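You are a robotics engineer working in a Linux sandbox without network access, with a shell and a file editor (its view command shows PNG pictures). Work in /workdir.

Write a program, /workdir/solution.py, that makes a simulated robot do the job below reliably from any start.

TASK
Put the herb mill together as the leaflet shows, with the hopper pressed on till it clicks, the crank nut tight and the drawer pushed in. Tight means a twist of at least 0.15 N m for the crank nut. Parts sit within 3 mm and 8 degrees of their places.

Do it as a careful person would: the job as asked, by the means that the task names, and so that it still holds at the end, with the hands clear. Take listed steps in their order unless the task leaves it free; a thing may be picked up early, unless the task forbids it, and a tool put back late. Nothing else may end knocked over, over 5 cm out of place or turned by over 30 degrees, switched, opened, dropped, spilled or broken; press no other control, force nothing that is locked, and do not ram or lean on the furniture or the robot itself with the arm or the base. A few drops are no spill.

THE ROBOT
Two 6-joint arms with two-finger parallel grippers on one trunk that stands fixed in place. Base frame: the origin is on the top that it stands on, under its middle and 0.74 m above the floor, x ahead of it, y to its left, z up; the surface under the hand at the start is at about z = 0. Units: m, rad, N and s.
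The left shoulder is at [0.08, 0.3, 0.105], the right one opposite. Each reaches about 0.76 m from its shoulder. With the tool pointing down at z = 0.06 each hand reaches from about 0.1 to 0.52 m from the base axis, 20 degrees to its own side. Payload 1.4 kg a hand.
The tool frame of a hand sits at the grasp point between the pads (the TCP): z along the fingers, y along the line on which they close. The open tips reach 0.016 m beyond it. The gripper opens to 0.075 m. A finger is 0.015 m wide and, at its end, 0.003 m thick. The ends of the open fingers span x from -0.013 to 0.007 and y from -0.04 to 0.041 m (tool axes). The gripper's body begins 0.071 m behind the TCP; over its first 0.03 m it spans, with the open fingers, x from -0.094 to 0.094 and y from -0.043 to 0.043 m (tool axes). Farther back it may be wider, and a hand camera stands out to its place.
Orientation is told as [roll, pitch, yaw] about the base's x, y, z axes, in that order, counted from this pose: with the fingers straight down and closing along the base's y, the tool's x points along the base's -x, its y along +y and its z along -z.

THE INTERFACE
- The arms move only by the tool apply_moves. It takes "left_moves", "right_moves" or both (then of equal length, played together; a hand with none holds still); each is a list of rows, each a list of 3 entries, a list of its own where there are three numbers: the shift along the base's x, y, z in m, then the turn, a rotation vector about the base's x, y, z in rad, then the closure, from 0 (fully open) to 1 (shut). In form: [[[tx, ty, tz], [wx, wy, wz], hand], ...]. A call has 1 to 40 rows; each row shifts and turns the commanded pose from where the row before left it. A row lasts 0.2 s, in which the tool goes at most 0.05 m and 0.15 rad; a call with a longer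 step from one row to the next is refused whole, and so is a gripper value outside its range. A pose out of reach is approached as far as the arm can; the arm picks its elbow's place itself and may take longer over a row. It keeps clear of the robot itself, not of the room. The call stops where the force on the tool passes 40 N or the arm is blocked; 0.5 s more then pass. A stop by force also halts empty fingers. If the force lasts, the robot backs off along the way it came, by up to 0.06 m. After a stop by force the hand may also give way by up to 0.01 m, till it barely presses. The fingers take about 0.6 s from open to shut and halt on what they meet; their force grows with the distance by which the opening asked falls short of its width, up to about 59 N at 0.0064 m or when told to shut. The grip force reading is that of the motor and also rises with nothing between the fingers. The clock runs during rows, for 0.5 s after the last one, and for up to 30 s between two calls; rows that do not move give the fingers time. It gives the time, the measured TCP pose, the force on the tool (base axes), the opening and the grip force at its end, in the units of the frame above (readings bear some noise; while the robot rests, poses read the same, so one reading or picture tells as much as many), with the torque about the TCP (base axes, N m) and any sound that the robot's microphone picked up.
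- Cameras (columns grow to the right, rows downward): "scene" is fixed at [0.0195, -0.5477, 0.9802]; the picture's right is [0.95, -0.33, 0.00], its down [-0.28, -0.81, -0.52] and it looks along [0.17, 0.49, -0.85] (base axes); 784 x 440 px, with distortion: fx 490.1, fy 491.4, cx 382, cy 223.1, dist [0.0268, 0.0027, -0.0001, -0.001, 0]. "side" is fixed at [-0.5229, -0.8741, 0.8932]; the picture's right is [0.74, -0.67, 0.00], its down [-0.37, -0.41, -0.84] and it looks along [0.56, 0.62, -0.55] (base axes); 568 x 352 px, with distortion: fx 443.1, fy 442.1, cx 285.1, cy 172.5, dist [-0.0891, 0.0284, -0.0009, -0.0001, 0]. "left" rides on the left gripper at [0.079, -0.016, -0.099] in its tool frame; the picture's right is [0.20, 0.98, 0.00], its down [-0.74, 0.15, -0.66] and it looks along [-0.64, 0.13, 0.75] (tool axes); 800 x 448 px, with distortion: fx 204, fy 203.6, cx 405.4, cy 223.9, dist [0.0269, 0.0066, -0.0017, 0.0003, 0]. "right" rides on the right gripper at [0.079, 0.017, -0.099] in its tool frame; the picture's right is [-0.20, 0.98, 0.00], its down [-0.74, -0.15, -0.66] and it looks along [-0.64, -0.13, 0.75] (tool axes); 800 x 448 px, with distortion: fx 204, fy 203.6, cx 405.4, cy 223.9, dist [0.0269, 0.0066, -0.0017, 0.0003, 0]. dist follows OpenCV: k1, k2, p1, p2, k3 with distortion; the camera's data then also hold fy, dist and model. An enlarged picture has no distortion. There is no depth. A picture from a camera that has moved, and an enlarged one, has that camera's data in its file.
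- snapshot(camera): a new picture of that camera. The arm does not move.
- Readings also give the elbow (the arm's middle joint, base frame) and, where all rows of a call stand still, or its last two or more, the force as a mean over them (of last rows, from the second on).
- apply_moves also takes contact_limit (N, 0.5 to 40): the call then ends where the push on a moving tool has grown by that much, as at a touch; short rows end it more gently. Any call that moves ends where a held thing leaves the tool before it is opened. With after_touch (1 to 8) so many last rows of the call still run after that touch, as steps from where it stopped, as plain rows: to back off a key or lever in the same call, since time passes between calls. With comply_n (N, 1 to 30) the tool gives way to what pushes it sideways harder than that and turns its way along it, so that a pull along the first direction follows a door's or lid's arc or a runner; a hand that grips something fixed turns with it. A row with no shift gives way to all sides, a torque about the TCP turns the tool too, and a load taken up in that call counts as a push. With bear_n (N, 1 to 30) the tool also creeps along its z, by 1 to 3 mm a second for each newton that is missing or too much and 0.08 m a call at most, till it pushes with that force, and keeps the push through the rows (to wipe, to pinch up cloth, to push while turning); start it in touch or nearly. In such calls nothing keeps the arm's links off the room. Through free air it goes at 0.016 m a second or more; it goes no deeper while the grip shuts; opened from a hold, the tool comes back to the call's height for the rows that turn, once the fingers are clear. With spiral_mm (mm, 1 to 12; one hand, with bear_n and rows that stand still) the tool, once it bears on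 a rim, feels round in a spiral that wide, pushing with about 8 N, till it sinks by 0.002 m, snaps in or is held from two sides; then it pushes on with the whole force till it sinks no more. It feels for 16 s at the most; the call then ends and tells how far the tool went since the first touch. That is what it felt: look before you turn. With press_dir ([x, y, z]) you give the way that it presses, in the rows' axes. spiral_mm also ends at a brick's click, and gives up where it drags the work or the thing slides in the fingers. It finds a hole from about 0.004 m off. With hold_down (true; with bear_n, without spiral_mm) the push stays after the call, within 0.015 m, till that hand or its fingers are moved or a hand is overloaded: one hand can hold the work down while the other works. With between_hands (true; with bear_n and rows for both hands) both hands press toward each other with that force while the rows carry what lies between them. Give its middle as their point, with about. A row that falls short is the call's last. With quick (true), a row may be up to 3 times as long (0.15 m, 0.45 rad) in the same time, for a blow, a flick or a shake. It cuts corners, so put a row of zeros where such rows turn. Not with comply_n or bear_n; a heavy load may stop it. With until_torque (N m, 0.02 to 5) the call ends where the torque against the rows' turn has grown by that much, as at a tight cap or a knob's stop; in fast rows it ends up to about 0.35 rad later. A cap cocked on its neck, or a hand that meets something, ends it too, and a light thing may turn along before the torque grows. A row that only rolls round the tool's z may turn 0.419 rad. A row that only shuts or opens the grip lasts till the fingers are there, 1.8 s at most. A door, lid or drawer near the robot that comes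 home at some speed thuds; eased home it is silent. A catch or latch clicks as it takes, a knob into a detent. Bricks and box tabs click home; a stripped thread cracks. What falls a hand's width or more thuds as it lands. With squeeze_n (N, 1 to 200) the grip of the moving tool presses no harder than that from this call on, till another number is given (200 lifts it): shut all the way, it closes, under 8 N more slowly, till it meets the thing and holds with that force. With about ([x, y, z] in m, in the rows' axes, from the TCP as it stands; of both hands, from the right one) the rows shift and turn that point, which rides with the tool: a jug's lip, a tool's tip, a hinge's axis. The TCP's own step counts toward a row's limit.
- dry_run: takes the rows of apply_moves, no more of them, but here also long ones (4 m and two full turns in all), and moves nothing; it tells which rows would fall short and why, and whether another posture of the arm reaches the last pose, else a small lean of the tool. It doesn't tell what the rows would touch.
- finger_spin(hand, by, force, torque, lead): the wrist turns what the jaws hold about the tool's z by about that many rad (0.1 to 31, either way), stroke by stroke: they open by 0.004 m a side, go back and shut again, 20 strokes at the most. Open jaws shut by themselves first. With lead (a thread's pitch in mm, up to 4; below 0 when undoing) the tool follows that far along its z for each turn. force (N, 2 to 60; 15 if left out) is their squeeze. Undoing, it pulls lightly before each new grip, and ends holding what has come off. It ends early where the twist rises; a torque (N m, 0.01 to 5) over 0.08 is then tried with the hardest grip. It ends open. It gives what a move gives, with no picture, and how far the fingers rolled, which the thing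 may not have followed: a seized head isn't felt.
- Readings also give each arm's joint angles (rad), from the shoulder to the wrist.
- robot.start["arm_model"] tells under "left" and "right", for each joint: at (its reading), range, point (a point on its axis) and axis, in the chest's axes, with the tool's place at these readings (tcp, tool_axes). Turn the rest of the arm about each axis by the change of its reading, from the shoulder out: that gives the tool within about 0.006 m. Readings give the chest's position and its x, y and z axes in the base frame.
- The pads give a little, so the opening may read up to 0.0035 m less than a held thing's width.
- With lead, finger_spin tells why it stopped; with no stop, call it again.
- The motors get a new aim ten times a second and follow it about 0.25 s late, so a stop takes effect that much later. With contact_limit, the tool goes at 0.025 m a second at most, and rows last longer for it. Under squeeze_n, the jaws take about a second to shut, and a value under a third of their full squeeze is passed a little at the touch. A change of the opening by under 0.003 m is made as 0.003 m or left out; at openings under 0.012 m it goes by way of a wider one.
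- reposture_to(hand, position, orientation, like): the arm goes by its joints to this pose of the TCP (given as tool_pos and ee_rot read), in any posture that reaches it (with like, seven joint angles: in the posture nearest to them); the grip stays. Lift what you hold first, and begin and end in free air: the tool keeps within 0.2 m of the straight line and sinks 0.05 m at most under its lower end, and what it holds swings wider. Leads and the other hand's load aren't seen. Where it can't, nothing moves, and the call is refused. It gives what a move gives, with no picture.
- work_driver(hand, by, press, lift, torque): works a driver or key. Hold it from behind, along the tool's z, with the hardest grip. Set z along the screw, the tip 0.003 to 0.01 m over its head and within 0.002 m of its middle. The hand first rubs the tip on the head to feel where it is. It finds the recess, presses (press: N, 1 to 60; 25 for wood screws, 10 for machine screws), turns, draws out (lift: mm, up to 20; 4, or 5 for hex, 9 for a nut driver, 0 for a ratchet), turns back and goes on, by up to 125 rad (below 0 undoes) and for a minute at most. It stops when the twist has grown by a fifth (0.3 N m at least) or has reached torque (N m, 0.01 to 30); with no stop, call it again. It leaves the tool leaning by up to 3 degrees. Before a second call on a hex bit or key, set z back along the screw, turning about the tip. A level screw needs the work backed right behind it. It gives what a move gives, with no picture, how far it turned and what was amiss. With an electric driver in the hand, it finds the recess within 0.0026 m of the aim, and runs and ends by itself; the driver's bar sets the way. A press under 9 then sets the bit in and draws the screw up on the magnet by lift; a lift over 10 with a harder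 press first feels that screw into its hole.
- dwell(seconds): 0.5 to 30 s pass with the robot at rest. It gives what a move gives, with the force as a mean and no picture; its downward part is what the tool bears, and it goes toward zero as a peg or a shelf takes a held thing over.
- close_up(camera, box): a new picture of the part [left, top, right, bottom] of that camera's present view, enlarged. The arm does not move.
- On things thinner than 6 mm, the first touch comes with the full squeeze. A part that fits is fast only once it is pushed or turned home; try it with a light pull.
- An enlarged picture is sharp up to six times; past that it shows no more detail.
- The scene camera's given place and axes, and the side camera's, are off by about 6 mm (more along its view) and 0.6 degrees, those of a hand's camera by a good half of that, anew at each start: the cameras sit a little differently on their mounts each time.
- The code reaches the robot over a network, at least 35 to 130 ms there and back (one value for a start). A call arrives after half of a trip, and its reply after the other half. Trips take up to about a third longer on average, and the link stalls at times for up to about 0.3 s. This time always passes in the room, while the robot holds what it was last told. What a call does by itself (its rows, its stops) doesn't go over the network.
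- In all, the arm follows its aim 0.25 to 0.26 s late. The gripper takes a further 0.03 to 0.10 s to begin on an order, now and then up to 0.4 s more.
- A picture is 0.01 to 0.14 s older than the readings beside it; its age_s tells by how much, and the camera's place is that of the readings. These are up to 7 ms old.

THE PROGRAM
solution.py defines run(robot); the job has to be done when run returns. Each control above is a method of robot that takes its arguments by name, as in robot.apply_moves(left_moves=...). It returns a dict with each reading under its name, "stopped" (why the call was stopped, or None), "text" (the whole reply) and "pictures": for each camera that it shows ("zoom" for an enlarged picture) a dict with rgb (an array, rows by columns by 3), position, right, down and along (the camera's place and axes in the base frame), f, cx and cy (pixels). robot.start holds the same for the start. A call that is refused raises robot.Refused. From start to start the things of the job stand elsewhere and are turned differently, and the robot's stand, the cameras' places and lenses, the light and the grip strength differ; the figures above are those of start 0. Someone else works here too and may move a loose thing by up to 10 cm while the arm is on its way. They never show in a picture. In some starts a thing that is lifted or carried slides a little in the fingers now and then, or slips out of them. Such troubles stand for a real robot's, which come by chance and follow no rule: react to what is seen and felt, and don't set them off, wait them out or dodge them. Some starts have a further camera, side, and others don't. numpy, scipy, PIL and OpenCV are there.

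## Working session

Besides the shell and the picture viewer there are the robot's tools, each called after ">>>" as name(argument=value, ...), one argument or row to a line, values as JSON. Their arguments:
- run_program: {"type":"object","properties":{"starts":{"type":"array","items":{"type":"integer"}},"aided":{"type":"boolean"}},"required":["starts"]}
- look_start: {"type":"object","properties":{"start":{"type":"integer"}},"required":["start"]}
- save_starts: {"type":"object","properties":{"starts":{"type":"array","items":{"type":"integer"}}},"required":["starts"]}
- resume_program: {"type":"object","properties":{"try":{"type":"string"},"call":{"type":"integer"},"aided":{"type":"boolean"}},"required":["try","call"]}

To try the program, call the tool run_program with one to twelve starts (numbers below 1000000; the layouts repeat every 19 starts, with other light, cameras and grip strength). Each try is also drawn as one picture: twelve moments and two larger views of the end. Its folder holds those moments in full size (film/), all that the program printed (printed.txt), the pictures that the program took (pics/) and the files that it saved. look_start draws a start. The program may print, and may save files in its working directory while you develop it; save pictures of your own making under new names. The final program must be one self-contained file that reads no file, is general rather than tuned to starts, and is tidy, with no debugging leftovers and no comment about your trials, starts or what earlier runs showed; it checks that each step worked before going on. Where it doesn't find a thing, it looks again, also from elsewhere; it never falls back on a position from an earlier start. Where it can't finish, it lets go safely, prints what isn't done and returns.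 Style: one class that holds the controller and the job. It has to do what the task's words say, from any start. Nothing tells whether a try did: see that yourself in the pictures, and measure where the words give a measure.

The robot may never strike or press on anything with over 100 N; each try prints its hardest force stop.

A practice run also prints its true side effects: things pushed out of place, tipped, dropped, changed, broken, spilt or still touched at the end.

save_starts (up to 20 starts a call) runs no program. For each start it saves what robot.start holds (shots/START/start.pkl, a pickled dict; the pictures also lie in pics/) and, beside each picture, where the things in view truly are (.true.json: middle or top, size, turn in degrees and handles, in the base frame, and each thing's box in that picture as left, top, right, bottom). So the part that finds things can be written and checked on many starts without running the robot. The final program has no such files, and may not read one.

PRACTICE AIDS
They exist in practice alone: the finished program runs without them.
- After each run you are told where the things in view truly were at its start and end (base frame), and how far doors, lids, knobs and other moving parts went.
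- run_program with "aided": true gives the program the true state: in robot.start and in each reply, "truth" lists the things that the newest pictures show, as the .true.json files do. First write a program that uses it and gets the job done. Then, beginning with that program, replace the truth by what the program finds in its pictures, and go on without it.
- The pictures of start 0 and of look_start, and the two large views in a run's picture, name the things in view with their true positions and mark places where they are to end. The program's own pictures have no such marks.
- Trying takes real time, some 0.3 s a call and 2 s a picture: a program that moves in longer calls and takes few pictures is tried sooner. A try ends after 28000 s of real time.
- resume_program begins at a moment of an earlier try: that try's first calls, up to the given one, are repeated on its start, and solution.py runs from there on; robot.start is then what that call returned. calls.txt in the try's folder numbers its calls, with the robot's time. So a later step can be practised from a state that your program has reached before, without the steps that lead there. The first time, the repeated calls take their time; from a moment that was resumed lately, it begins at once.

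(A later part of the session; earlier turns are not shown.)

```bash
cd /workdir; cat src/j_nut.py src/k_job.py src/e_parts.py
```

```text
    # ------------------------------------------------------------ tightening the nut

    def upright(self, name):
        """The pose that a part on the spindle would have if it didn't lean."""
        base = self.pose("base")
        pose = base @ turn(Z, heading(inverse(base) @ self.pose(name)) * (name == "crank"))
        pose[:3, 3] = self.pose(name)[:3, 3]
        return pose

    def plan_tightening(self):
        """Which hand turns the nut and through which poses about it, and where and how the other holds the knob."""
        nut, crank, plans = self.upright("nut"), self.pose("base") @ PARTS["crank"].seat, []
        obstacles, gap = self.obstacles("nut", "crank"), PARTS["nut"].width + OPENING
        strokes = turn(Z, -np.arange(0, 4 * PI, STROKE_STEP))[:, None] @ NUT_GRIPS
        for side in SIDES:
            tools, other = nut @ strokes, OTHER[side]
            clear = self.rate_paths(side, [tools, tools @ APPROACH], obstacles + [(crank, KNOB_TRACK)], gap, 0) > .2
            joints = self.joints_for(side, tools[clear])
            for angle in np.arange(0, 2 * PI, PI / 12) if clear.any() else ():
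                holds, *beside = (crank @ turn(Z, angle + off) @ KNOB_GRIPS for off in (0, -CRANK_PLAY, CRANK_PLAY))
                ratings = self.rate_paths(other, [holds, *(beside @ APPROACH)], obstacles, KNOB_WIDTH + OPENING)
                for k in [k for k in np.argsort(-ratings)[:12:3] if ratings[k]]:
                    good, lengths = clear.copy(), np.zeros(clear.shape, int)
                    good[clear] = self.apart(side, joints, [self.joints_for(other, holds[k])]) > HANDS_APART
                    for i in range(1, len(good)):
                        lengths[i] = (lengths[i - 1] + 1) * good[i]
                    last, tilt = np.unravel_index(lengths.argmax(), lengths.shape)
                    plans.append((lengths.max() * ratings[k] ** .3, side,
                                  strokes[last + 1 - lengths.max():last + 1, tilt], angle, KNOB_GRIPS[k]))
        best = max(plans, key=lambda plan: plan[0], default=(0,))
        if best[0] < 3:
            raise Setback("the hands can't reach the nut and the crank together")
        return best[1:]

    def turn_nut(self, side, stroke, pace=.75, squeeze=LIGHT_SQUEEZE, **options):
        """Takes the nut at the first pose, turns it through the others and goes back; returns if it was stopped.

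        A light squeeze lets the nut shift in the fingers, which spares the hopper's clip.
        """
        if not any(self.look(side, name)[0] for name in ("nut", "crank")):
            raise Setback("the nut isn't where it was")
        self.settle(side, self.upright("nut") @ stroke[0], .0025)
        if abs(self.fingers(side, 0, squeeze) - PARTS["nut"].width) > .0025:
            raise Setback("the fingers missed the nut")
        self.put("nut", self.pose("nut"), spread(*[.001] * 3, *[.01] * 3), "base")
        path = self.joints_for(side, shift(-.002 * UP) @ self.upright("nut") @ stroke)
        stopped = self.drive(side, path[1:], pace, free=False, **options)["stopped"]
        self.fingers(side, PARTS["nut"].width + OPENING)
        path = self.joints_for(side, self.upright("nut") @ stroke)
        self.drive(side, path[norm(path - self.things[side].joints, axis=1).argmin()::-1], pace=.97)
        return stopped

    def find_crank(self, side):
        """Finds which way the crank points on the spindle."""
        def trial(pose):
            self.put("crank", pose, spread(.001, .001, .001, .05, .05, .15), "base")
            return support(self.try_match(view, "crank"))

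        poses = self.upright("crank") @ turn(Z, np.arange(0, 2 * PI, .35))
        if view := self.enlarged(side, moved(poses, [.085, 0, .015]), .015):
            trial(max(poses, key=trial))
        if not self.measure(view, "crank"):
            raise Setback("the crank doesn't show")

    def wind_crank(self, side, stroke, angle, within):
        """Turns the nut, and the crank along with it, till that stands at an angle to the base."""
        for _ in range(12):
            self.find_crank(side)
            left = (heading(inverse(self.pose("base")) @ self.pose("crank")) - angle + within) % (2 * PI) - within
            if left < within:
                return
            turns = np.minimum(left, np.arange(0, left + STROKE_STEP, STROKE_STEP))[:len(stroke)]
            self.turn_nut(side, turn(Z, -turns) @ stroke[0])
        raise Setback("the crank doesn't come round")

    def screw_down(self, side, stroke, hold):
        """Turns the nut, stroke by stroke, till it is tight, while the other hand holds the crank by its knob."""
        other = OTHER[side]
        self.arms_apart = HANDS_APART / 2
        self.reach_to(other, "crank", inverse(self.pose("crank")) @ self.upright("crank") @ hold, KNOB_WIDTH + OPENING)
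        self.fingers(other, 0, 2 * LIGHT_SQUEEZE)
        for _ in range(round(10 * 2 * PI / STROKE_STEP / len(stroke))):
            if abs(self.things[other].gap - KNOB_WIDTH) > .004:
                raise Setback("the fingers missed the crank's knob")
            near = self.height("nut") < .002
            if not self.turn_nut(side, stroke, .6, FULL_SQUEEZE if near else LIGHT_SQUEEZE, until_torque=TIGHT_TWIST):
                self.things["nut"].pose[Z, 3] -= PITCH * len(stroke) * STROKE_STEP / 2 / PI
            elif near and self.turn_nut(side, stroke[:8], .4, FULL_SQUEEZE, until_torque=TIGHT_TWIST):
                self.tight = True
                break
        else:
            raise Setback("the nut doesn't get tight")
        self.fingers(other, KNOB_WIDTH + OPENING)
        self.line(other, self.pose(other) @ APPROACH)
        self.rest(other)
        self.arms_apart = ARMS_APART

    def tighten_nut(self):
        """Winds the crank to where a hand can hold it, screws the nut down, and sets the crank as in the leaflet."""
        side, stroke, angle, hold = self.plan_tightening()
        self.rest(OTHER[side])
        grip = inverse(self.pose("nut")) @ self.upright("nut") @ stroke[0]
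        self.reach_to(side, "nut", grip, PARTS["nut"].width + OPENING)
        if not self.tight:
            self.wind_crank(side, stroke, angle, CRANK_PLAY)
            self.screw_down(side, stroke, hold)
        self.wind_crank(side, stroke, 0, CRANK_PLAY / 2)
        self.line(side, self.pose(side) @ APPROACH)

    def set_upright(self):
        """Rights the spindle by the nut if it leans in its bearings, so that the nut is off the hopper's middle.

        The crank's weight draws it some way back, so from the crank's side it is taken well past the middle.
        """
        for limit in LEANS:
            for name, play in (("hopper", .0005), ("lid", .0005), ("nut", .002)):
                doubt = spread(play, play, .0004, 10 * play, 10 * play, .001)
                self.put(name, self.pose("base") @ PARTS[name].seat, doubt, "base")
            if not self.survey("hopper", "nut", elevation=.6):
                raise Setback("the mill isn't where it was")
            off = (self.pose("nut")[:3, 3] - moved(self.pose("hopper"), RIM_HEIGHT * UP)) * [1, 1, 0]
            if norm(off) < limit:
                return
            picks = {side: self.pick_ratings(side, "nut", self.upright("nut"), NUT_GRIPS) for side in SIDES}
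            side = max(SIDES, key=lambda side: picks[side][0].max())
            ratings, tools = picks[side]
            if not ratings.any():
                raise Setback("no hand can reach the nut")
            grip, heavy = inverse(self.pose("nut")) @ tools[ratings.argmax()], self.upright("crank")[:3, X]
            self.reach_to(side, "nut", grip, PARTS["nut"].width + OPENING)
            self.fingers(side, 0, LIGHT_SQUEEZE)
            self.settle(side, shift(-off - SAG_BACK * heavy * max(0, unit(off) @ heavy)) @ self.pose(side))
            self.let_go(side, "nut", "base")
        raise Setback("the spindle leans")

    # ------------------------------------------------------------ the job

    def drawer_rating(self, base):
        """How well the hands could put the drawer into the finished mill, were its base at that pose."""
        mill = [(base @ PARTS[name].seat, PARTS[name].shape) for name in ("base", "hopper", "lid", "crank")]
        obstacles, drawer = self.obstacles(*PARTS) + mill, PARTS["drawer"]
        hover = inverse(self.pose("bench")) @ base @ shift(drawer.way * (drawer.gates[0][0] + HOVER)) @ drawer.seat
        if distance_to(SURROUNDINGS, moved(hover, drawer.hull)).min() < .012:
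            return 0
        return min(max(self.seat_ratings(side, "drawer", drawer.grips, base, obstacles)[0].max() for side in SIDES),
                   max(self.rate_drawer_pushes(side, base, obstacles, drawer.release)[0] for side in SIDES))

    def swivel_base(self, angle):
        """Turns the base by its collar, by up to about the angle, taking some of its weight off the table."""
        for arc in (np.linspace(0, angle * share, 6) for share in (1, .6, .3)):
            tools = (self.pose("base") @ turn(Z, arc))[:, None] @ PARTS["base"].grips
            paths = [*tools, tools[0] @ APPROACH, tools[-1] @ APPROACH]
            ratings = np.array([self.rate_paths(side, paths, self.obstacles("base"), FULL_GAP) for side in SIDES])
            if ratings.max() > FAIR_RATING:
                break
        else:
            raise Setback("no hand can turn the base")
        which, k = np.unravel_index(ratings.argmax(), ratings.shape)
        side, grip = SIDES[which], PARTS["base"].grips[k]
        self.reach_to(side, "base", grip, FULL_GAP)
        self.fingers(side, 0)
        start, tool = self.pose("base"), self.pose(side)
        hand, path = self.things[side], self.joints_for(side, start @ turn(Z, arc) @ grip)
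        self.drive(side, path + effort(hand.joints, BASE_RELIEF * UP), pace=.3, free=False)
        self.aim_at(side, hand.reading + hand.droop)
        end = self.pose(side) @ inverse(tool) @ start
        self.fingers(side, FULL_GAP)
        self.suppose("base", shift(end[:3, 3] * [1, 1, 0]) @ turn(Z, heading(end)), .1)
        self.line(side, self.pose(side) @ APPROACH, free=False)
        points = moved(self.pose("base"), PARTS["base"].hull)
        if not (self.look(side, "base")[0] and self.face(side, points, ["base"]) and self.look(side, "base")[0]):
            self.forget("base")

    def set_up_base(self):
        """Where the drawer's opening faces away from the hands, turns the base as little as will do."""
        for _ in range(6):
            self.find_parts()
            angle = next((angle for angle in SHORT_ANGLES
                          if self.drawer_rating(self.pose("base") @ turn(Z, angle)) > GOOD_RATING), 0)
            if not angle:
                return
            self.swivel_base(np.clip(angle + .25 * np.sign(angle), -1.2, 1.2))
        raise Setback("the base doesn't turn")

    def find_parts(self):
        """Looks for the parts that aren't known: round where each was last seen, then over the whole bench."""
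        x, y = every(np.arange(-.22, .34, .06), np.arange(-.48, .49, .06))
        bench = moved(self.pose("bench"), np.c_[x, y, 0 * x][(x < .17) | (np.abs(y) > .2)])
        for wide in (False, True, True, True):
            missing = [name for name in PARTS if name not in self.known_things()]
            if not missing:
                return
            for side in SIDES:
                self.rise(side, CLEAR_HEIGHT)
                self.rest(side)
            if wide or any(name not in self.things for name in missing):
                self.search(bench, 8)
            else:
                last_seen = [self.pose(name)[:3, 3] * [1, 1, 0] for name in missing]
                self.search(bench[cdist(bench, last_seen).min(1) < .15], 3)
        if missing := [name for name in PARTS if name not in self.known_things()]:
            raise Setback("there is no sign of the " + " or the ".join(missing))

    def fit(self, name):
        """Gets a part from where it lies to its seat."""
        for _ in range(5):
            if name in self.known_things() and self.in_mill(name) and self.height(name) < PARTS[name].slack:
                self.fitted.append(name)
                return
            self.find_parts()
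            if name == "crank" and not self.in_mill(name):
                self.read_shank()
            for skew in SKEWS:
                if plan := self.plan(name, skew):
                    break
            else:
                self.forget(name)
                raise Setback(f"no hand can get the {name} to its seat")
            side, tool, layings = plan
            self.pick(side, name, tool, skew)
            if layings:
                self.lay_down(side, name, layings)
            else:
                self.insert(side, name)
        raise Setback(f"the {name} doesn't get to its seat")

    def free_hand(self, side):
        """Has a hand lay down what it holds, let go of anything else and draw back."""
        hand, name = self.things[side], self.held_by(side)
        if name and hand.gap > EMPTY_GAP:
            self.withdraw(side, name)
            spots = islice(self.free_spots(name), 6)
            self.lay_down(side, name, [laying for spot in spots for laying in self.layings(name, spot)])
        elif name and self.in_mill(name):
            self.put(name, self.pose(name), spread(.002, .002, .004, .05, .05, .1), "base")
            self.may_have_sunk(name)
        elif name:
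            self.forget(name)
        if self.clearance(side, hand.joints[None], self.obstacles(), margin=.025)[0] < 1:
            self.fingers(side, hand.gap + OPENING / 2)
            with suppress(Setback):
                self.line(side, self.pose(side) @ APPROACH, free=False)
        self.rise(side, CLEAR_HEIGHT)

    def clear_hands(self):
        self.arms_apart = ARMS_APART
        for step in (self.free_hand, self.rest):
            for side in SIDES:
                with suppress(Setback, self.robot.Refused, ValueError):
                    step(side)

    def take_stock(self):
        """Checks on the base, and on any part that was left on its way into the mill."""
        for name in PARTS:
            if name in self.known_things() and (name == "base" or name not in self.fitted and self.in_mill(name)):
                self.loosen(name, spread(.002, .002, 0, 0, 0, .02))
                self.confirm(name)

    def build(self):
        """Does the steps in the leaflet's order. After a setback it frees the hands, looks and tries again."""
        steps = [("find the bench", self.get_bearings), ("set up the base", self.set_up_base)]
        keep_pressed = ("keep the hopper pressed on", self.press_hopper)
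        finish = {"hopper": [("press the hopper on", self.press_hopper)],
                  "nut": [("tighten the nut", self.tighten_nut), keep_pressed],
                  "drawer": [("push the drawer in", self.push_drawer), ("set the spindle upright", self.set_upright),
                             keep_pressed]}
        for name in list(PARTS)[1:]:
            steps += [(f"fit the {name}", partial(self.fit, name)), *finish.get(name, [])]
        setbacks = 0
        while steps and setbacks < PATIENCE:
            title, step = steps[0]
            try:
                if setbacks:
                    self.take_stock()
                step()
                steps, setbacks = steps[1:], 0
            except (Setback, self.robot.Refused, ValueError) as trouble:
                print(f"Trying to {title}: {trouble}.")
                setbacks += 1
                self.clear_hands()
        self.clear_hands()
        print("Not done: " + ", ".join(title for title, _ in steps) + "." if steps else "The mill is put together.")


def run(robot):
    MillBuilder(robot).build()

# ---------------------------------------------------------------- the parts

TALLEST_PART, MILL_HEIGHT = .125, .175
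RESTS = np.array([[swing, shoulder, elbow, 1.3, 0, 0] for swing in (0, .5, -.5, 1, 1.4, -1)
                  for shoulder, elbow in ((-.55, 1.75), (-.35, 1.15))])
ARMS_APART, SAG_RATE = .08, .3
LEAST_MERIT, FAIR_MERIT, GOOD_MERIT, LEAST_SUPPORT = .25, .3, .36, 20
ROUND = 24
GOOD_RATING, FAIR_RATING, POOR_RATING, EMPTY_GAP = .5, .1, .002, .0004
CLEAR_HEIGHT, PATIENCE, BASE_RELIEF = .19, 6, 12
PAD, OPENING, LIFT, HOVER, ASTRAY = .009, .018, .03, .012, .008
APPROACH = shift(0, 0, -.04)
UPRIGHT, UPSIDE_DOWN, LYING = np.eye(4), turn(Y, PI), turn(Y, PI / 2)


def grips(centres, headings, tilts):
    """Tool poses in a part's frame that have the pads on a centre, by heading and by tilt about the closing line."""
    which, angle, tilt = every(range(len(centres)), np.radians(headings), np.radians(tilts))
    return shift(np.array(centres)[which]) @ turn(Z, angle) @ turn(Y, -tilt) @ FINGERS_DOWN @ shift(0, 0, -PAD)


def part(shape, folds, rests, holds, widths, seat, gates=(), way=UP, release=-.003, slack=.004, leeway=0.,
         spares=()):
    """A part: how many headings round its axis are alike, the ways it can lie, its grips and their widths,
    its seat in the base's frame, and the way out of there.

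    Each gate is a narrow on the way in: how far from the seat, the part that forms it, and the play it leaves.
    The part is let go at release from its seat and should then be within slack of it. On the bench it may be
    set down aslant by its leeway. Spare grips only serve to turn it over.
    """
    corners = shape.faces.reshape(-1, 3)
    middle = (corners.min(0) + corners.max(0)) / 2
    return Record(shape=shape, hull=outposts(shape, 20), middle=middle, size=norm(corners - middle, axis=1).max(),
                  folds=folds, likes=turn(Z, np.arange(folds) * 2 * PI / folds),
                  rests=[grounded(shape, rest @ shift(-middle)) for rest in rests],
                  grips=np.array([*holds, *spares]), firm=np.arange(len(holds) + len(spares)) < len(holds),
                  widths=np.array(widths), width=np.max(widths),
                  seat=shift(seat), gates=gates, way=np.array(way), release=release, slack=slack, leeway=leeway)


def grounded(shape, pose):
    return shift(0, 0, -moved(pose, shape.faces.reshape(-1, 3))[:, Z].min()) @ pose


TILTS, ALL_TILTS = np.arange(-45, 61, 7.5), np.arange(-180, 180, 7.5)
PARTS = {
    "base": part(base_shape(), 1, [UPRIGHT], grips([(0, 0, .0665)], range(0, 360, 15), TILTS), .062, (0, 0, 0)),
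    "ring": part(ring_shape(), 2, [UPRIGHT, UPSIDE_DOWN, turn(X, PI / 2)],
                 grips([(0, 0, .021)], range(0, 180, 15), ALL_TILTS), .047, (0, 0, .058), [(.0115, "base", .0008)],
                 leeway=.26),
    "spindle": part(spindle_shape(), ROUND, [UPRIGHT, turn(Y, 1.693)],
                    grips([(0, 0, .072), (0, 0, .055)], [0], ALL_TILTS) @ shift(-.002 * UP), .0116, (0, 0, .0492),
                    [(.033, "base", .004), (.021, "base", .002), (.005, "base", .001)]),
    "hopper": part(hopper_shape(), ROUND, [UPRIGHT, UPSIDE_DOWN, turn(Y, 1.35)],
                   grips([(0, .0433, .056)], [0, 180], ALL_TILTS), .0034, (0, 0, .058),
                   [(.104, "spindle", .008), (.066, "spindle", .003), (.041, "spindle", .002), (.0115, "base", .001)],
                   spares=grips([(0, .0325, .004)], [0], np.arange(120, 241, 7.5))),
    "bush": part(bush_shape(), ROUND, [UPRIGHT, UPSIDE_DOWN, LYING],
                 grips([(0, 0, z) for z in (.017, .013, .011)], [0], ALL_TILTS), .023, (0, 0, .097),
                 [(.065, "spindle", .0015), (.051, "spindle", .001), (.0397, "spindle", .001), (.0077, "hopper", .001)],
                 leeway=.26),
    "lid": part(lid_shape(), ROUND, [UPRIGHT, UPSIDE_DOWN], grips([(0, 0, .021)], [0], TILTS), .025, (0, 0, .1125),
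                [(.0497, "spindle", .002), (.0302, "spindle", .0012), (.0187, "spindle", .0008)]),
    "crank": part(crank_shape(), 1, turn(Z, PI / 2) @ turn(X, np.array([0, PI / 2, -PI / 2])),
                  grips([(0, 0, .011)], [0, 180], TILTS), .022, (0, 0, .1367),
                  [(.0255, "spindle", .0008), (.0115, "spindle", .0006)],
                  leeway=.26, spares=grips([(.0755, 0, .023)], [90, 270], ALL_TILTS) @ shift(-.003 * UP)),
    "nut": part(nut_shape(), ROUND, [UPRIGHT, UPSIDE_DOWN, LYING],
                grips([(0, 0, z) for z in (.012, .007, .003)], [0], ALL_TILTS), .0259, (0, 0, .1487),
                [(.0135, "spindle", .0006)], release=.001, slack=.0095, leeway=.26),
    "drawer": part(drawer_shape(), 1, [UPRIGHT],
                   np.vstack([grips([(x, -.0348, .031) for x in (-.015, .015)], [0, 180], TILTS),
                              grips([(x, y, .024) for x in (-.0332, .0332) for y in (-.016, -.003, .03)],
                                    [90, 270], TILTS)]),
                   (.004, .008), (0, -.0192, .013), [(.0873, "base", .001)], (0, -1, 0), release=.05, slack=.06),
}
DRAWER_PUSHES = (grips([(0, -.061, .018)], range(0, 360, 15), range(-30, 46, 15))[:, None] @ shift(PAD * UP)
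                 @ turn(X, np.radians([-30, -15, 0, 15, 30])) @ shift(-PAD * UP)).reshape(-1, 4, 4)
# Where the fingertips press the hopper home, and how far apart.
PRESSES = {name: (grips([(0, 0, height)], [0], TILTS[TILTS > 0]) @ shift(-.006, 0, PAD - .014), gap)
           for name, height, gap in (("hopper", .0497, .019), ("lid", .013, .044))}
PRESS_FORCES = (30, 36, 42)
NUT_GRIPS = grips([(0, 0, .0125)], [0], TILTS[TILTS >= 0])
KNOB_GRIPS = grips([(.0755, 0, .025)], range(120, 241, 20), TILTS[TILTS > 0]) @ shift(.003 * UP)
KNOB_WIDTH, CRANK_PLAY = .0215, .12
KNOB_TRACK = lathe([(.064, -.006), (.087, -.006), (.087, .034), (.064, .034), (.064, -.006)], ANY, 1)
STROKE_STEP, PITCH, HANDS_APART = PI / 24, .001, .03
TIGHT_TWIST, LIGHT_SQUEEZE, FULL_SQUEEZE = .25, 8, 200
RIM_HEIGHT, SAG_BACK, LEANS = .06, .0045, (.0016, .002, .0024, .0028)
SEARCH_ORDER = ("base", "drawer", "hopper", "lid", "crank", "ring", "nut", "bush", "spindle")
SHORT_ANGLES = np.radians([0] + [sign * angle for angle in range(15, 181, 15) for sign in (1, -1)])
SKEWS = (0, .3, -.3, .55, -.55)
# What tells a part's heading: its key, the body that may hide the key, and the turns to try.
KEYS = {"base": (plate_shape(.002), block([-.05, -.05, .012], [.05, .05, .058], ANY), turn(Z, np.arange(4) * PI / 2)),
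        "ring": (lugs_shape(), lathe([(0, 0), (.0232, 0), (.0232, .024), (0, .024)], ANY, 1),
                 turn(Z, np.arange(-39, 40) * .04)),
        "spindle": (shank_shape(.0005), lathe([(.003, .0987), (.003, .113)], ANY, 1),
                    turn(Z, np.arange(-26, 27) * .03))}
LOOKALIKES = {"hopper": ["lid"], "lid": ["hopper"], "nut": ["bush"], "bush": ["nut"]}


def first_guesses(part):
    """Poses over the origin to match a part from, each with the doubt in its heading."""
    for rest in part.rests:
        folds = part.folds if abs(rest[Z, Z]) > .99 else 1
        if folds == ROUND:
            yield rest, .001
        else:
            yield from ((turn(Z, angle) @ rest, .2) for angle in np.arange(0, 2 * PI / folds - .01, PI / 6))
```

```bash
cd /workdir; cat src/c_vision.py | sed -n 120,274p; cat ed.py; cat build.py; cat t_wide.py; sed -n 1,60p src/f_state.py
```

```text
    points, tangents = points[keep], tangents[keep]
    away = norm(points - eye, axis=1)
    faces = np.concatenate([shape.faces, moved(inverse(pose), cover.reshape(-1, 3)).reshape(-1, 3, 3)])
    clear = cast(eye, points, faces)[1] * (1 - .0012 / away) < 1
    if clear.sum() < 12:
        return None
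    points, tangents, away = points[clear], tangents[clear], away[clear]
    scale = view.focal[0] / np.median(local[keep, Z])
    aside = max(.0007, 2 / scale)
    across = unit(np.cross(tangents, points - eye)) * aside
    sides = []
    for side in (-1, 1):
        face, nearness = cast(eye, points + side * across, shape.faces)
        sides.append(np.where(nearness > .8, shape.paints[face], ANY))
    return Record(points=points, tangents=tangents, sides=np.array(sides), scale=scale, aside=aside * scale,
                  count=count * clear.mean())


def projected_marks(view, marks, pose):
    """The marks' pixels and normals, and how far they move along these for a twist of the pose."""
    points = moved(pose, marks.points)
    uv, *stepped = pixels(view, points + np.vstack([np.zeros(3), np.eye(3) * 1e-6])[:, None])
    slopes = (np.stack(stepped, -1) - uv[..., None]) / 1e-6
    along = unit(np.einsum("nij,nj->ni", slopes, marks.tangents @ pose[:3, :3].T))
    normals = along[:, ::-1] * [1, -1]
    pull = np.einsum("ni,nij->nj", normals, slopes)
    return uv, normals, np.c_[pull, np.cross(points - pose[:3, 3], pull)]


def find_edges(view, marks, uv, normals, reach):
    """The offset along each normal to the likeliest edge within about reach pixels, and its quality."""
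    step = max(.5, reach / 6)
    offsets = np.arange(-20, 21) * step
    image = blurred(view, .7 if step < 1 else 1.2 if step < 2.5 else 2.5)
    line = uv[:, None] + offsets[:, None] * normals[:, None]
    along = normals[:, None, ::-1] * [-1, 1] * np.clip(1.5 * step, 1.5, 4)
    profile = sum(sample(image, line + k * along) for k in (-1, 0, 1)) / 3
    span = 2 if step < .8 else 1
    contrast = norm(np.roll(profile, -span, 1) - np.roll(profile, span, 1), axis=2)
    strongest = contrast[:, 3:-3].max(1, keepdims=True) + 1e-6
    quality = contrast ** 2 / (contrast ** 2 + 81) * (.8 + .2 * contrast / strongest)
    quality *= (contrast >= np.roll(contrast, 1, 1)) & (contrast > np.roll(contrast, -1, 1))
    aside = int(np.clip(round(marks.aside / step), 2, 8))
    for side, paints in zip((-1, 1), marks.sides):
        quality *= .35 + .65 * np.roll(likeness(profile, paints[:, None]), -side * aside, 1)
    best = (quality * np.exp(-.5 * (offsets / reach) ** 2))[:, 5:-5].argmax(1) + 5
    rows = np.arange(len(best))
    a, b, c = (contrast[rows, best + k] for k in (-1, 0, 1))
    fraction = np.clip(.5 * (a - c) / np.minimum(a - 2 * b + c, -1e-6), -.5, .5)
    return offsets[best] + step * fraction, quality[rows, best] * in_picture(view, uv)


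def rough_poses(view, marks, pose, covariance, rng):
    """The few best poses of a coarse-to-fine random search within the covariance, and their blur in pixels."""
    _, normals, slopes = projected_marks(view, marks, pose)
    root = np.linalg.cholesky(covariance)
    _, widths, axes = np.linalg.svd(slopes @ root / np.sqrt(len(slopes)), full_matrices=False)
    if widths[0] < 2:
        return [pose], 2 * widths[0]
    top = next(level for level in range(1, 7) if np.prod(np.maximum(1, 3 * widths / 2 ** level)) < 2500 or level == 6)
    few = thinned(len(normals), 70)
    direction = np.round(np.arctan2(normals[few, 1], normals[few, 0]) / PI * 8).astype(int) % 8
    channels = np.vstack([direction, 8 + marks.sides[:, few]])
    to_twist = (root @ axes.T * (widths > .5)).T

    def rate(guesses, level):
        cells = evidence(view, level)
        uv = through_lens(view, moved(inverse(view.pose) @ nudged(pose, guesses @ to_twist), marks.points[few]))
        column, row = (np.clip((uv[..., k] + .5) / 2 ** level, 0, cells.shape[2 - k] - 1).astype(int) for k in (0, 1))
        edge, left, right = (cells[channel, row, column] for channel in channels)
        return ((.2 + edge) * (.3 + left) * (.3 + right)).mean(-1) / 2 - .003 * (guesses ** 2).sum(-1)

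    def distinct(guesses, rating, apart, count):
        chosen = []
        for _ in range(count):
            chosen.append(guesses[rating.argmax()])
            rating = np.where(norm((guesses - chosen[-1]) * widths, axis=1) < apart, -np.inf, rating)
            if rating.max() < rate(chosen[0][None], level)[0] * .7:
                break
        return np.array(chosen)

    level = top
    guesses = rng.normal(size=(int(np.clip(3 * np.prod(np.maximum(1, 3 * widths / 2 ** top)), 200, 4000)), 6))
    guesses *= np.clip(widths / 2 ** top, .3, 1.2) * (widths > .5)
    guesses[0] = 0
    seeds = distinct(guesses, rate(guesses, top), 1.5 * 2 ** top, 10)
    for level in np.repeat(range(top, 0, -1), 2):
        stride = np.minimum(.5, .45 * 2 ** level / (widths + 1e-9)) * (widths > .5)
        steps = rng.normal(size=(len(seeds), 50, 6)) * stride
        steps[:, 0] = 0
        rating = rate(seeds[:, None] + steps, level)
        seeds, rating = seeds + steps[np.arange(len(seeds)), rating.argmax(1)], rating.max(1)
    return nudged(pose, distinct(seeds, rating, 4, 3) @ to_twist), 5


def refine(view, marks, pose, prior, covariance, reaches):
    """Draws the marks onto the picture's edges, held by the prior pose and its covariance."""
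    stiffness = np.linalg.inv(covariance)
    for reach in reaches:
        uv, normals, slopes = projected_marks(view, marks, pose)
        errors, quality = find_edges(view, marks, uv, normals, reach)
        weights = quality / (reach ** 2 + (1.5 * errors) ** 2) * min(1, 150 / len(errors))
        information = slopes.T @ (slopes * weights[:, None])
        pull = slopes.T @ (weights * errors) + stiffness @ twist_between(pose, prior)
        pose = nudged(pose, np.linalg.solve(information + stiffness, pull))
    twist = twist_between(prior, pose)
    return Record(pose=pose, information=information, marks=marks, surprise=twist @ stiffness @ twist,
                  score=np.mean(quality * np.exp(-.5 * (errors / reaches[-1]) ** 2)))


def match(view, shape, pose, covariance, cover, rng):
    """The best fit of a shape near a pose, or None where the view doesn't show it.

    The fit's covariance is the given one, widened by what the model's own errors allow.
    """
    marks = visible_marks(view, shape, pose, cover, 160)
    if marks is None:
        return None
    points = moved(pose, marks.points)
    middle = points.mean(0)
    ray, vague = middle - view.pose[:3, 3], .00012 + .2 / marks.scale
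    share = vague / np.sqrt(points.var(0).sum())
    carry = lever(pose[:3, 3] - middle)
    covariance = covariance + carry @ block_diag(np.eye(3) * vague ** 2 + np.outer(ray, ray) * share ** 2,
                                                 np.eye(3) * share ** 2) @ carry.T
    fine = max(1, .00022 * marks.scale)
    starts, blur = rough_poses(view, marks, pose, covariance, rng)
    reaches = np.geomspace(max(blur, 2 * fine), 1.3 * fine, 4)
    fit = max((refine(view, marks, start, pose, covariance, reaches) for start in starts), key=merit)
    marks = visible_marks(view, shape, fit.pose, cover, 260)
    if marks is None:
        return None
    fit = refine(view, marks, fit.pose, pose, covariance, fine * np.array([2.5, 1.8, 1.3, 1, 1]))
    fit.covariance = covariance
    return fit


def merit(fit):
    return -1 if fit is None else fit.score - .003 * fit.surprise


def support(fit):
    """How much of the picture's edges a fit explains, less those that it claims in vain."""
    return -np.inf if fit is None else (merit(fit) - .2) * fit.marks.count


def heading_support(view, key, poses, cover):
    """How well the edges of a key, such as a lug or a square shank, show at each of the poses."""
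    ratings = np.zeros(len(poses))
    for i, pose in enumerate(poses):
        if marks := visible_marks(view, key, pose, cover, 100):
            reach = max(1.5, .0004 * marks.scale)
            errors, quality = find_edges(view, marks, *projected_marks(view, marks, pose)[:2], reach)
            ratings[i] = (np.mean(quality * np.exp(-.5 * (errors / reach) ** 2)) - .2) * marks.count
    return ratings
def sub(f,a,b,n=1):
    f='/workdir/'+(f if '.' in f else [g for g in __import__('glob').glob('src/*.py',root_dir='/workdir') if g.startswith('src/'+f)][0])
    s=open(f).read(); assert a in s,(f,a); open(f,'w').write(s.replace(a,b,n))
def between(f,a,b,new):
    f='/workdir/'+(f if '.' in f else [g for g in __import__('glob').glob('src/*.py',root_dir='/workdir') if g.startswith('src/'+f)][0])
    s=open(f).read(); i=s.index(a); j=s.index(b,i) if b else len(s); open(f,'w').write(s[:i]+new+s[j:])
import sys,glob
src=''.join(open(f).read() for f in sorted(glob.glob('/workdir/src/*.py')))
if len(sys.argv)>1:
    src+=open('/workdir/dev_tail.py').read()+'\n'+open(sys.argv[1]).read()
open('/workdir/solution.py','w').write(src); compile(src,'solution.py','exec'); print(len(src.split('\n')),'lines')
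import glob,re,sys,collections
import numpy as np
for run in sys.argv[1:]:
  for f in sorted(glob.glob(f'runs/{run}_start*/log.txt')):
    L=open(f).read().split('\n'); tag=f.split('/')[1][:3]+'_'+f.split('start')[1].split('/')[0]; step=''; last=None
    for i,l in enumerate(L):
        if 'STEP' in l: step=l.split('STEP')[1].strip()
        m=re.match(r'\s*(\d+)\s+[\d.]+\s+match (\w+) (\w+) score ([\d.]+) sur (\d+) n (\d+) d \[(.*?)\]',l)
        if m:
            cur=(m[1],m[2],m[3]); mer=float(m[4])-.003*float(m[5])
            if last and last[0]==cur and last[1]<.36 and mer>max(.36,last[1]+.1):
                print(m[3],'|',step,'|',tag,m[1],m[2],'%.2f n%s -> %.2f n%s'%(last[1],last[2],mer,m[6]),' '.join(m[7].split()[:3]))
            last=(cur,mer,m[6])
        else: last=None

# ---------------------------------------------------------------- the builder

class Setback(Exception):
    """A step went wrong in a way that another try may mend."""


class MillBuilder:
    """Keeps track of the arms and the things, moves the arms, and builds the mill."""

    def __init__(self, robot):
        self.robot, self.rng = robot, np.random.default_rng(0)
        self.postures = looking_postures(self.rng)
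        self.things, self.doubt = {}, np.zeros((0, 0))
        self.lenses, self.arms_apart = {}, ARMS_APART
        self.fitted, self.clicked, self.tight = ["base"], False, False
        for side in SIDES:
            self.put(side + " foot", FEET[side], spread(.005, .004, .003, .008, .012, .001))
            hand = self.put(side, np.eye(4), spread(*np.repeat([.03, DRIFT, .02, .0015], 6)))
            hand.parent, hand.flaws = side + " foot", np.r_[np.zeros(18), BACKLASH].reshape(4, 6)
            hand.reading = self.joints_read(side, robot.start)
            hand.aim, hand.sense, hand.closure = hand.reading, np.zeros(6), 0.
            hand.droop, hand.lag, hand.adrift = np.zeros(6), LAG, True
        self.read(robot.start)
        for eye in (*SIDES, "scene"):
            picture = robot.start["pictures"][eye]
            if eye in SIDES:
                fingers = moved(self.pose(eye), surface_points(self.things[eye].shape, 400)[0])
                lens = balanced(picture, fingers, FINGER_COLOUR)
            else:
                lens = balanced(picture, BARE_TABLE, TABLE_COLOUR)
            self.lenses[eye] = lens
            shift_error, turn_error, parent = (.003, .007, eye) if eye in SIDES else (.008, .012, None)
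            doubt = spread(*[shift_error] * 3, *[turn_error] * 3)
            lens.mount = self.put(eye + " camera", lens.pose, doubt, parent).pose

    # ------------------------------------------------------------ the filter

    def put(self, name, pose, covariance, parent=None, shape=None):
        """Starts afresh on a thing at a pose in the room; from now on it rides with the parent."""
        if name not in self.things:
            size = len(self.doubt)
            self.things[name] = Record(at=slice(size, size + len(covariance)), twists=np.eye(6), shape=None)
            self.doubt = block_diag(self.doubt, covariance)
        thing, frame = self.things[name], self.pose(parent)
        thing.pose, thing.parent, thing.shape = inverse(frame) @ pose, parent, shape or thing.shape
        self.doubt[thing.at], self.doubt[:, thing.at] = 0, 0
        self.loosen(name, covariance)
        return thing

    def loosen(self, name, covariance):
        """Adds doubt, given in the room's axes, to a thing that may have shifted."""
        thing = self.things[name]
        axes = np.kron(np.eye(len(covariance) // 3), self.pose(thing.parent)[:3, :3])
        self.doubt[thing.at, thing.at] += axes.T @ covariance @ axes

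    def pose(self, name):
        return np.eye(4) if name is None else self.pose(self.things[name].parent) @ self.things[name].pose

    def slopes(self, name, point):
```

```bash
cd /workdir; cat dev_tail.py; cat exp/full.py; cat lg.sh
```

```text
# ================================================================ DEV
import os, pickle, time, json, glob
np.set_printoptions(precision=1, suppress=True, linewidth=200)
START = int(os.getcwd().split('start')[-1].split('_')[0]) if 'start' in os.getcwd() else 0

class Proxy:
    def __init__(s, robot): s._r, s.n, s.t, s.start, s.Refused, s.truth = robot, 0, 0, robot.start, robot.Refused, {}
    def __getattr__(s, k):
        def f(**a):
            s.n += 1; r = getattr(s._r, k)(**a); s.t = r.get('t', s.t); s.last = r if 'left_ft_force' in r else getattr(s, 'last', None)
            for t in (r.get('truth') or []): s.truth[t['name']] = t
            extra = [l for l in r['text'].split('\n') if not l.startswith(('t:', 'left_', 'right_', 'chest', 'taken', 'stops so')) and 'joints allow' not in l and 'of its own' not in l and l.strip()]
            if extra and (k not in ('snapshot', 'close_up') or 'heard' in r['text']): LOG(s, 'REPLY', extra)
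            return r
        return f

def LOG(robot, *a):
    with open('log.txt', 'a') as f: print('%4d %6.1f' % (robot.n, robot.t), *a, file=f)

class Dev(MillBuilder):
    def __init__(s, robot, resume=None):
        robot = Proxy(robot); s.moves = []; s.k = 0
        os.makedirs('ov', exist_ok=True)
        if resume:
            s.__dict__.update(pickle.load(open(resume, 'rb'))); s.robot = robot; s.postures = looking_postures(np.random.default_rng(0))
            for h in SIDES: s.things[h].__dict__.setdefault('droop', np.zeros(6)); s.things[h].__dict__.setdefault('lag', LAG); s.things[h].adrift = True
            s.__dict__.setdefault('tight', False); s.__dict__.setdefault('clicked', 'bush' in s.fitted); robot.n = int(resume.split('_')[-1][:-4])
            for n, t in s.things.items():
                if n in PARTS and t.shape and n != "spindle": t.shape = PARTS[n].shape
        else: super().__init__(robot)
    def log(s, *a): LOG(s.robot, *a)
    def checkpoint(s, tag):
        for v in s.lenses.values(): v.layers = {}
        pickle.dump({k: v for k, v in s.__dict__.items() if k not in ('robot', 'postures', 'moves') and not callable(v)}, open(f'ck_{tag}_{s.robot.n}.pkl', 'wb'))
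    def try_match(s, view, name):
        eye = view.eye; prior = s.pose(name); cov = s.against(name, eye + ' camera')[1]; fit = super().try_match(view, name)
        quiet = getattr(s, 'quiet', None)
        if quiet is not None: quiet.append((support(fit), '%s%+.0f' % (name, prior[2, 2]), merit(fit)))
        if fit is None: s.log('  match', eye, name, None); return fit
        if quiet is None: s.log('  match', eye, name, 'score %.2f sur %.0f n %d' % (fit.score, fit.surprise, len(fit.marks.points)), 'd', twist_between(prior, fit.pose) * 1000, 'sd', np.sqrt(np.diag(cov)) * 1000, 'px/mm %.1f' % (fit.marks.scale / 1000))
        view.__dict__.setdefault('drawn', []).append((pixels(view, moved(fit.pose, fit.marks.points)), fit.score, name, support(fit)))
        im = view.rgb[..., ::-1].copy(); best = {}
        for d in view.drawn:
            if d[2] not in best or d[3] > best[d[2]][3]: best[d[2]] = d
        if quiet is not None: best = {0: max(best.values(), key=lambda d: d[3])}
        for uv, sc, _, _ in best.values():
            for u in uv: cv2.circle(im, tuple(int(round(a * 16)) for a in np.clip(u, -99, 9999)), 16, (255, 255, 0) if sc > .3 else (255, 0, 255), -1, cv2.LINE_AA, 4)
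        view.__dict__.setdefault('n', s.robot.n)
        if quiet is None and getattr(s, 'keep', None) and name in s.keep: pickle.dump((Record(**{**vars(view), 'layers': {}, 'image': None}), fit.pose, s.cover(view.pose[:3, 3], moved(fit.pose, s.things[name].shape.points), [name])), open('fit_%s_%04d.pkl' % (name, view.n), 'wb'))
        cv2.putText(im, '%d %s ' % (view.n, eye[0]) + ' '.join('%s %.2f' % (d[2], d[1]) for d in best.values()), (4, 28), 0, 1, (0, 255, 255), 2)
        cv2.imwrite('ov/%04d.jpg' % view.n, im)
        return fit
    def drive(s, side, path, *a, **k):
        h = s.things[side]; before = (h.reading.copy(), h.aim.copy(), h.sense.copy()); goal = s.tools_at(side, path[-1]); p0 = s.pose(side)
        try: return super().drive(side, path, *a, **k)
        finally:
            s.moves.append((side, *before, h.reading.copy(), h.aim.copy(), h.sense.copy(), path[-1] - h.joints, dict(k)))
            s.log('drive', side, 'by', (goal - p0)[:3, 3] * 1000, 'to', goal[:3, 3] * 1000, 'err', twist_between(goal, s.pose(side)) * 1000, 'dq', (h.joints - path[-1]) * 1000, 'F', np.array(s.robot.last[side + '_ft_force']), 'Mz', s.robot.last[side + '_moment'][2], k or '')
    def reset_aim(s, side):
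        super().reset_aim(side); s.log('RESET', side, s.things[side].adrift)
    def aim_at(s, side, *aims):
        h = s.things[side]; p0 = s.pose(side); d = aims[0] - h.aim; r = super().aim_at(side, *aims)
        s.log('AIM', side, d * 1000, 'tilt %.0f' % np.degrees(np.arccos(-p0[2, 2])), 'moved', twist_between(p0, s.pose(side)) * 1000, 'F', np.array(r[side + '_ft_force'])); return r
    def watch(s, side, name, seat, height, guide):
        r = super().watch(side, name, seat, height, guide)
        s.log('WATCH', name, 'h %.1f -> %.1f aside %.1f' % (height * 1000, r[1] * 1000, r[0] * 1000), rel(s, name, s.over_seat(name, seat, height, guide), guide), 'gap %.1f' % (s.things[side].gap * 1000), spin(s) if 'spindle' in s.fitted else ''); return r
    def plan(s, name, skew):
        t0 = time.process_time(); r = super().plan(name, skew)
        s.log('PLAN', name, 'skew', skew, 'err', s.err(name), r and (r[0], 'tilt %.0f' % np.degrees(np.arccos(-r[1][2, 2])), r[2] and (r[2][0][0][:3, 3] * 1000, 'z%.1f' % r[2][0][0][2, 2])), '%.0fs' % (time.process_time() - t0)); return r
    def step(s, what, *a):
        s.log('STEP', what, *a); s.checkpoint(what + ''.join(a))
        try: r = getattr(super(), what)(*a)
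        except Exception as e:
            import traceback; s.log('SETBACK', what, *a, repr(e), [f.name for f in traceback.extract_tb(e.__traceback__)][1:]); raise
        s.log('END', what, *a, *(('h %.1f' % (s.height(a[0]) * 1000), s.err(a[0]), s.robot.truth.get(NAME[a[0]], {}).get('centre')) if a else ())); return r
    def fit(s, name): return s.step('fit', name)
    def press_hopper(s): return s.step('press_hopper')
    def tighten_nut(s): return s.step('tighten_nut')
    def set_upright(s): return s.step('set_upright')
    def survey(s, *names, **k):
        r = super().survey(*names, **k)
        if len(names) > 1: s.log('LEAN', r, (s.pose('nut')[:3, 3] - moved(s.pose('hopper'), RIM_HEIGHT * UP)) * 1000, 'base', (s.pose('nut') - s.pose('base'))[:2, 3] * 1000, 'sd', np.sqrt(np.diag(s.against('nut', 'hopper')[1]))[:3] * 1000)
        return r
    def push_drawer(s): return s.step('push_drawer')
    def set_up_base(s): return s.step('set_up_base')
    def face(s, side, *a, **k):
        r = super().face(side, *a, **k)
        if not r: s.log('NOFACE', side)
        return r
    def fingers(s, side, gap, *a):
        r = super().fingers(side, gap, *a); s.log('fingers', side, '%.1f -> %.1f' % (gap * 1000, r * 1000), 'N', s.robot.last[side + '_finger_force']); return r
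    def turn_to_key(s, name, ratings):
        s.log('KEY', name, ratings.round() if name == 'base' else 'best %.0f at %d of %d, median %.0f' % (ratings.max(), ratings.argmax(), len(ratings), np.median(ratings))); return super().turn_to_key(name, ratings)
    def free_hand(s, side): s.log('FREE', side, s.held_by(side), 'gap %.1f' % (s.things[side].gap * 1000)); return super().free_hand(side)
    def find_held(s, side, name):
        r = super().find_held(side, name); s.log('HELD', name, r, 'gap %.1f' % (s.things[side].gap * 1000), s.err(name)); return r
    def turn_nut(s, side, stroke, *a, **k):
        r = super().turn_nut(side, stroke, *a, **k); s.log('NUT', len(stroke), k, r, 'h %.1f' % (s.height('nut') * 1000), s.robot.truth.get(NAME['nut'], {}).get('centre')); return r
    def finish(s): pickle.dump(s.moves, open('moves.pkl', 'wb')); s.log('END cpu', time.process_time(), 'rss', __import__('resource').getrusage(0).ru_maxrss // 1024)
    def err(s, name):
        t = s.robot.truth.get(NAME[name])
        if not t or name not in s.known_things(): return '?'
        P = s.pose(name); e = (moved(P, PARTS[name].middle) - t['centre']) * 1000
        return '%s tilt %.0f/%s yaw %.0f/%s' % (e, np.degrees(np.arccos(np.clip(P[2, 2], -1, 1))), t.get('tilt'), np.degrees(heading(P)), t.get('yaw'))
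    def identify(s, place, names):
        s.quiet = []; r = super().identify(place, names); q, s.quiet = s.quiet, None
        s.log('IDENT', names, place * 1000, '->', r, s.err(r) if r else '', ' '.join('%s:%.0f/%.2f' % (n, u, m) for u, n, m in sorted([max(e for e in q[:-1] if e[1] == k) for k in {e[1] for e in q[:-1]}], reverse=True)[:3] + q[-1:]))
        return r
NAME={'base':'mill base','ring':'ring burr','spindle':'burr spindle','hopper':'mill hopper','bush':'bearing bush','lid':'hopper lid','crank':'mill crank','nut':'crank nut','drawer':'mill drawer'}
def rel(b, name, target, other='base'):
    R = b.pose('base')[:3, :3]; t = twist_between(target, b.pose(name)); sd = np.sqrt(np.diag(b.against(name, other)[1]))
    return 'off %s sd %s' % (t * 1000, sd * 1000)
def spin(b): return 'tip %s yaw %.0f'%(moved(inverse(b.pose('base'))@b.pose('spindle'),(0,0,.113))*1000,np.degrees(heading(b.pose('spindle'))))
def search_all(b):
    b.get_bearings()
    x,y=every(np.arange(-.22,.34,.06),np.arange(-.48,.49,.06)); keep=(x<.17)|(np.abs(y)>.2)
    b.search(moved(b.pose('bench'),np.c_[x,y,0*x][keep]),8)
    for s in SIDES: b.rest(s)
    b.checkpoint('found')
def resume(robot, tag):
    t = robot.start['t']
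    if t < 1: return Dev(robot)
    return Dev(robot, sorted(glob.glob(f'/workdir/runs/*_start{START}/ck_{tag}_*.pkl'))[-1])
def run(robot):
    b = Dev(robot)
    try: b.build()
    finally: b.finish()
#!/bin/bash
# lg.sh RUN_K [regex to keep] [from] [to]
d=runs/${1%_*}_start${1#*_}; awk -v a=${3:-0} -v b=${4:-99999} '$1>=a && $1<=b' $d/log.txt | grep -E "${2:-.}" | sed "s/{.pace.: 0\.[0-9]*}//; s/{.pace.: 0\.[0-9]*, /{/; s/  */ /g; s/\[ /[/g; s/ \]/]/g" | cut -c1-${W:-190}
```

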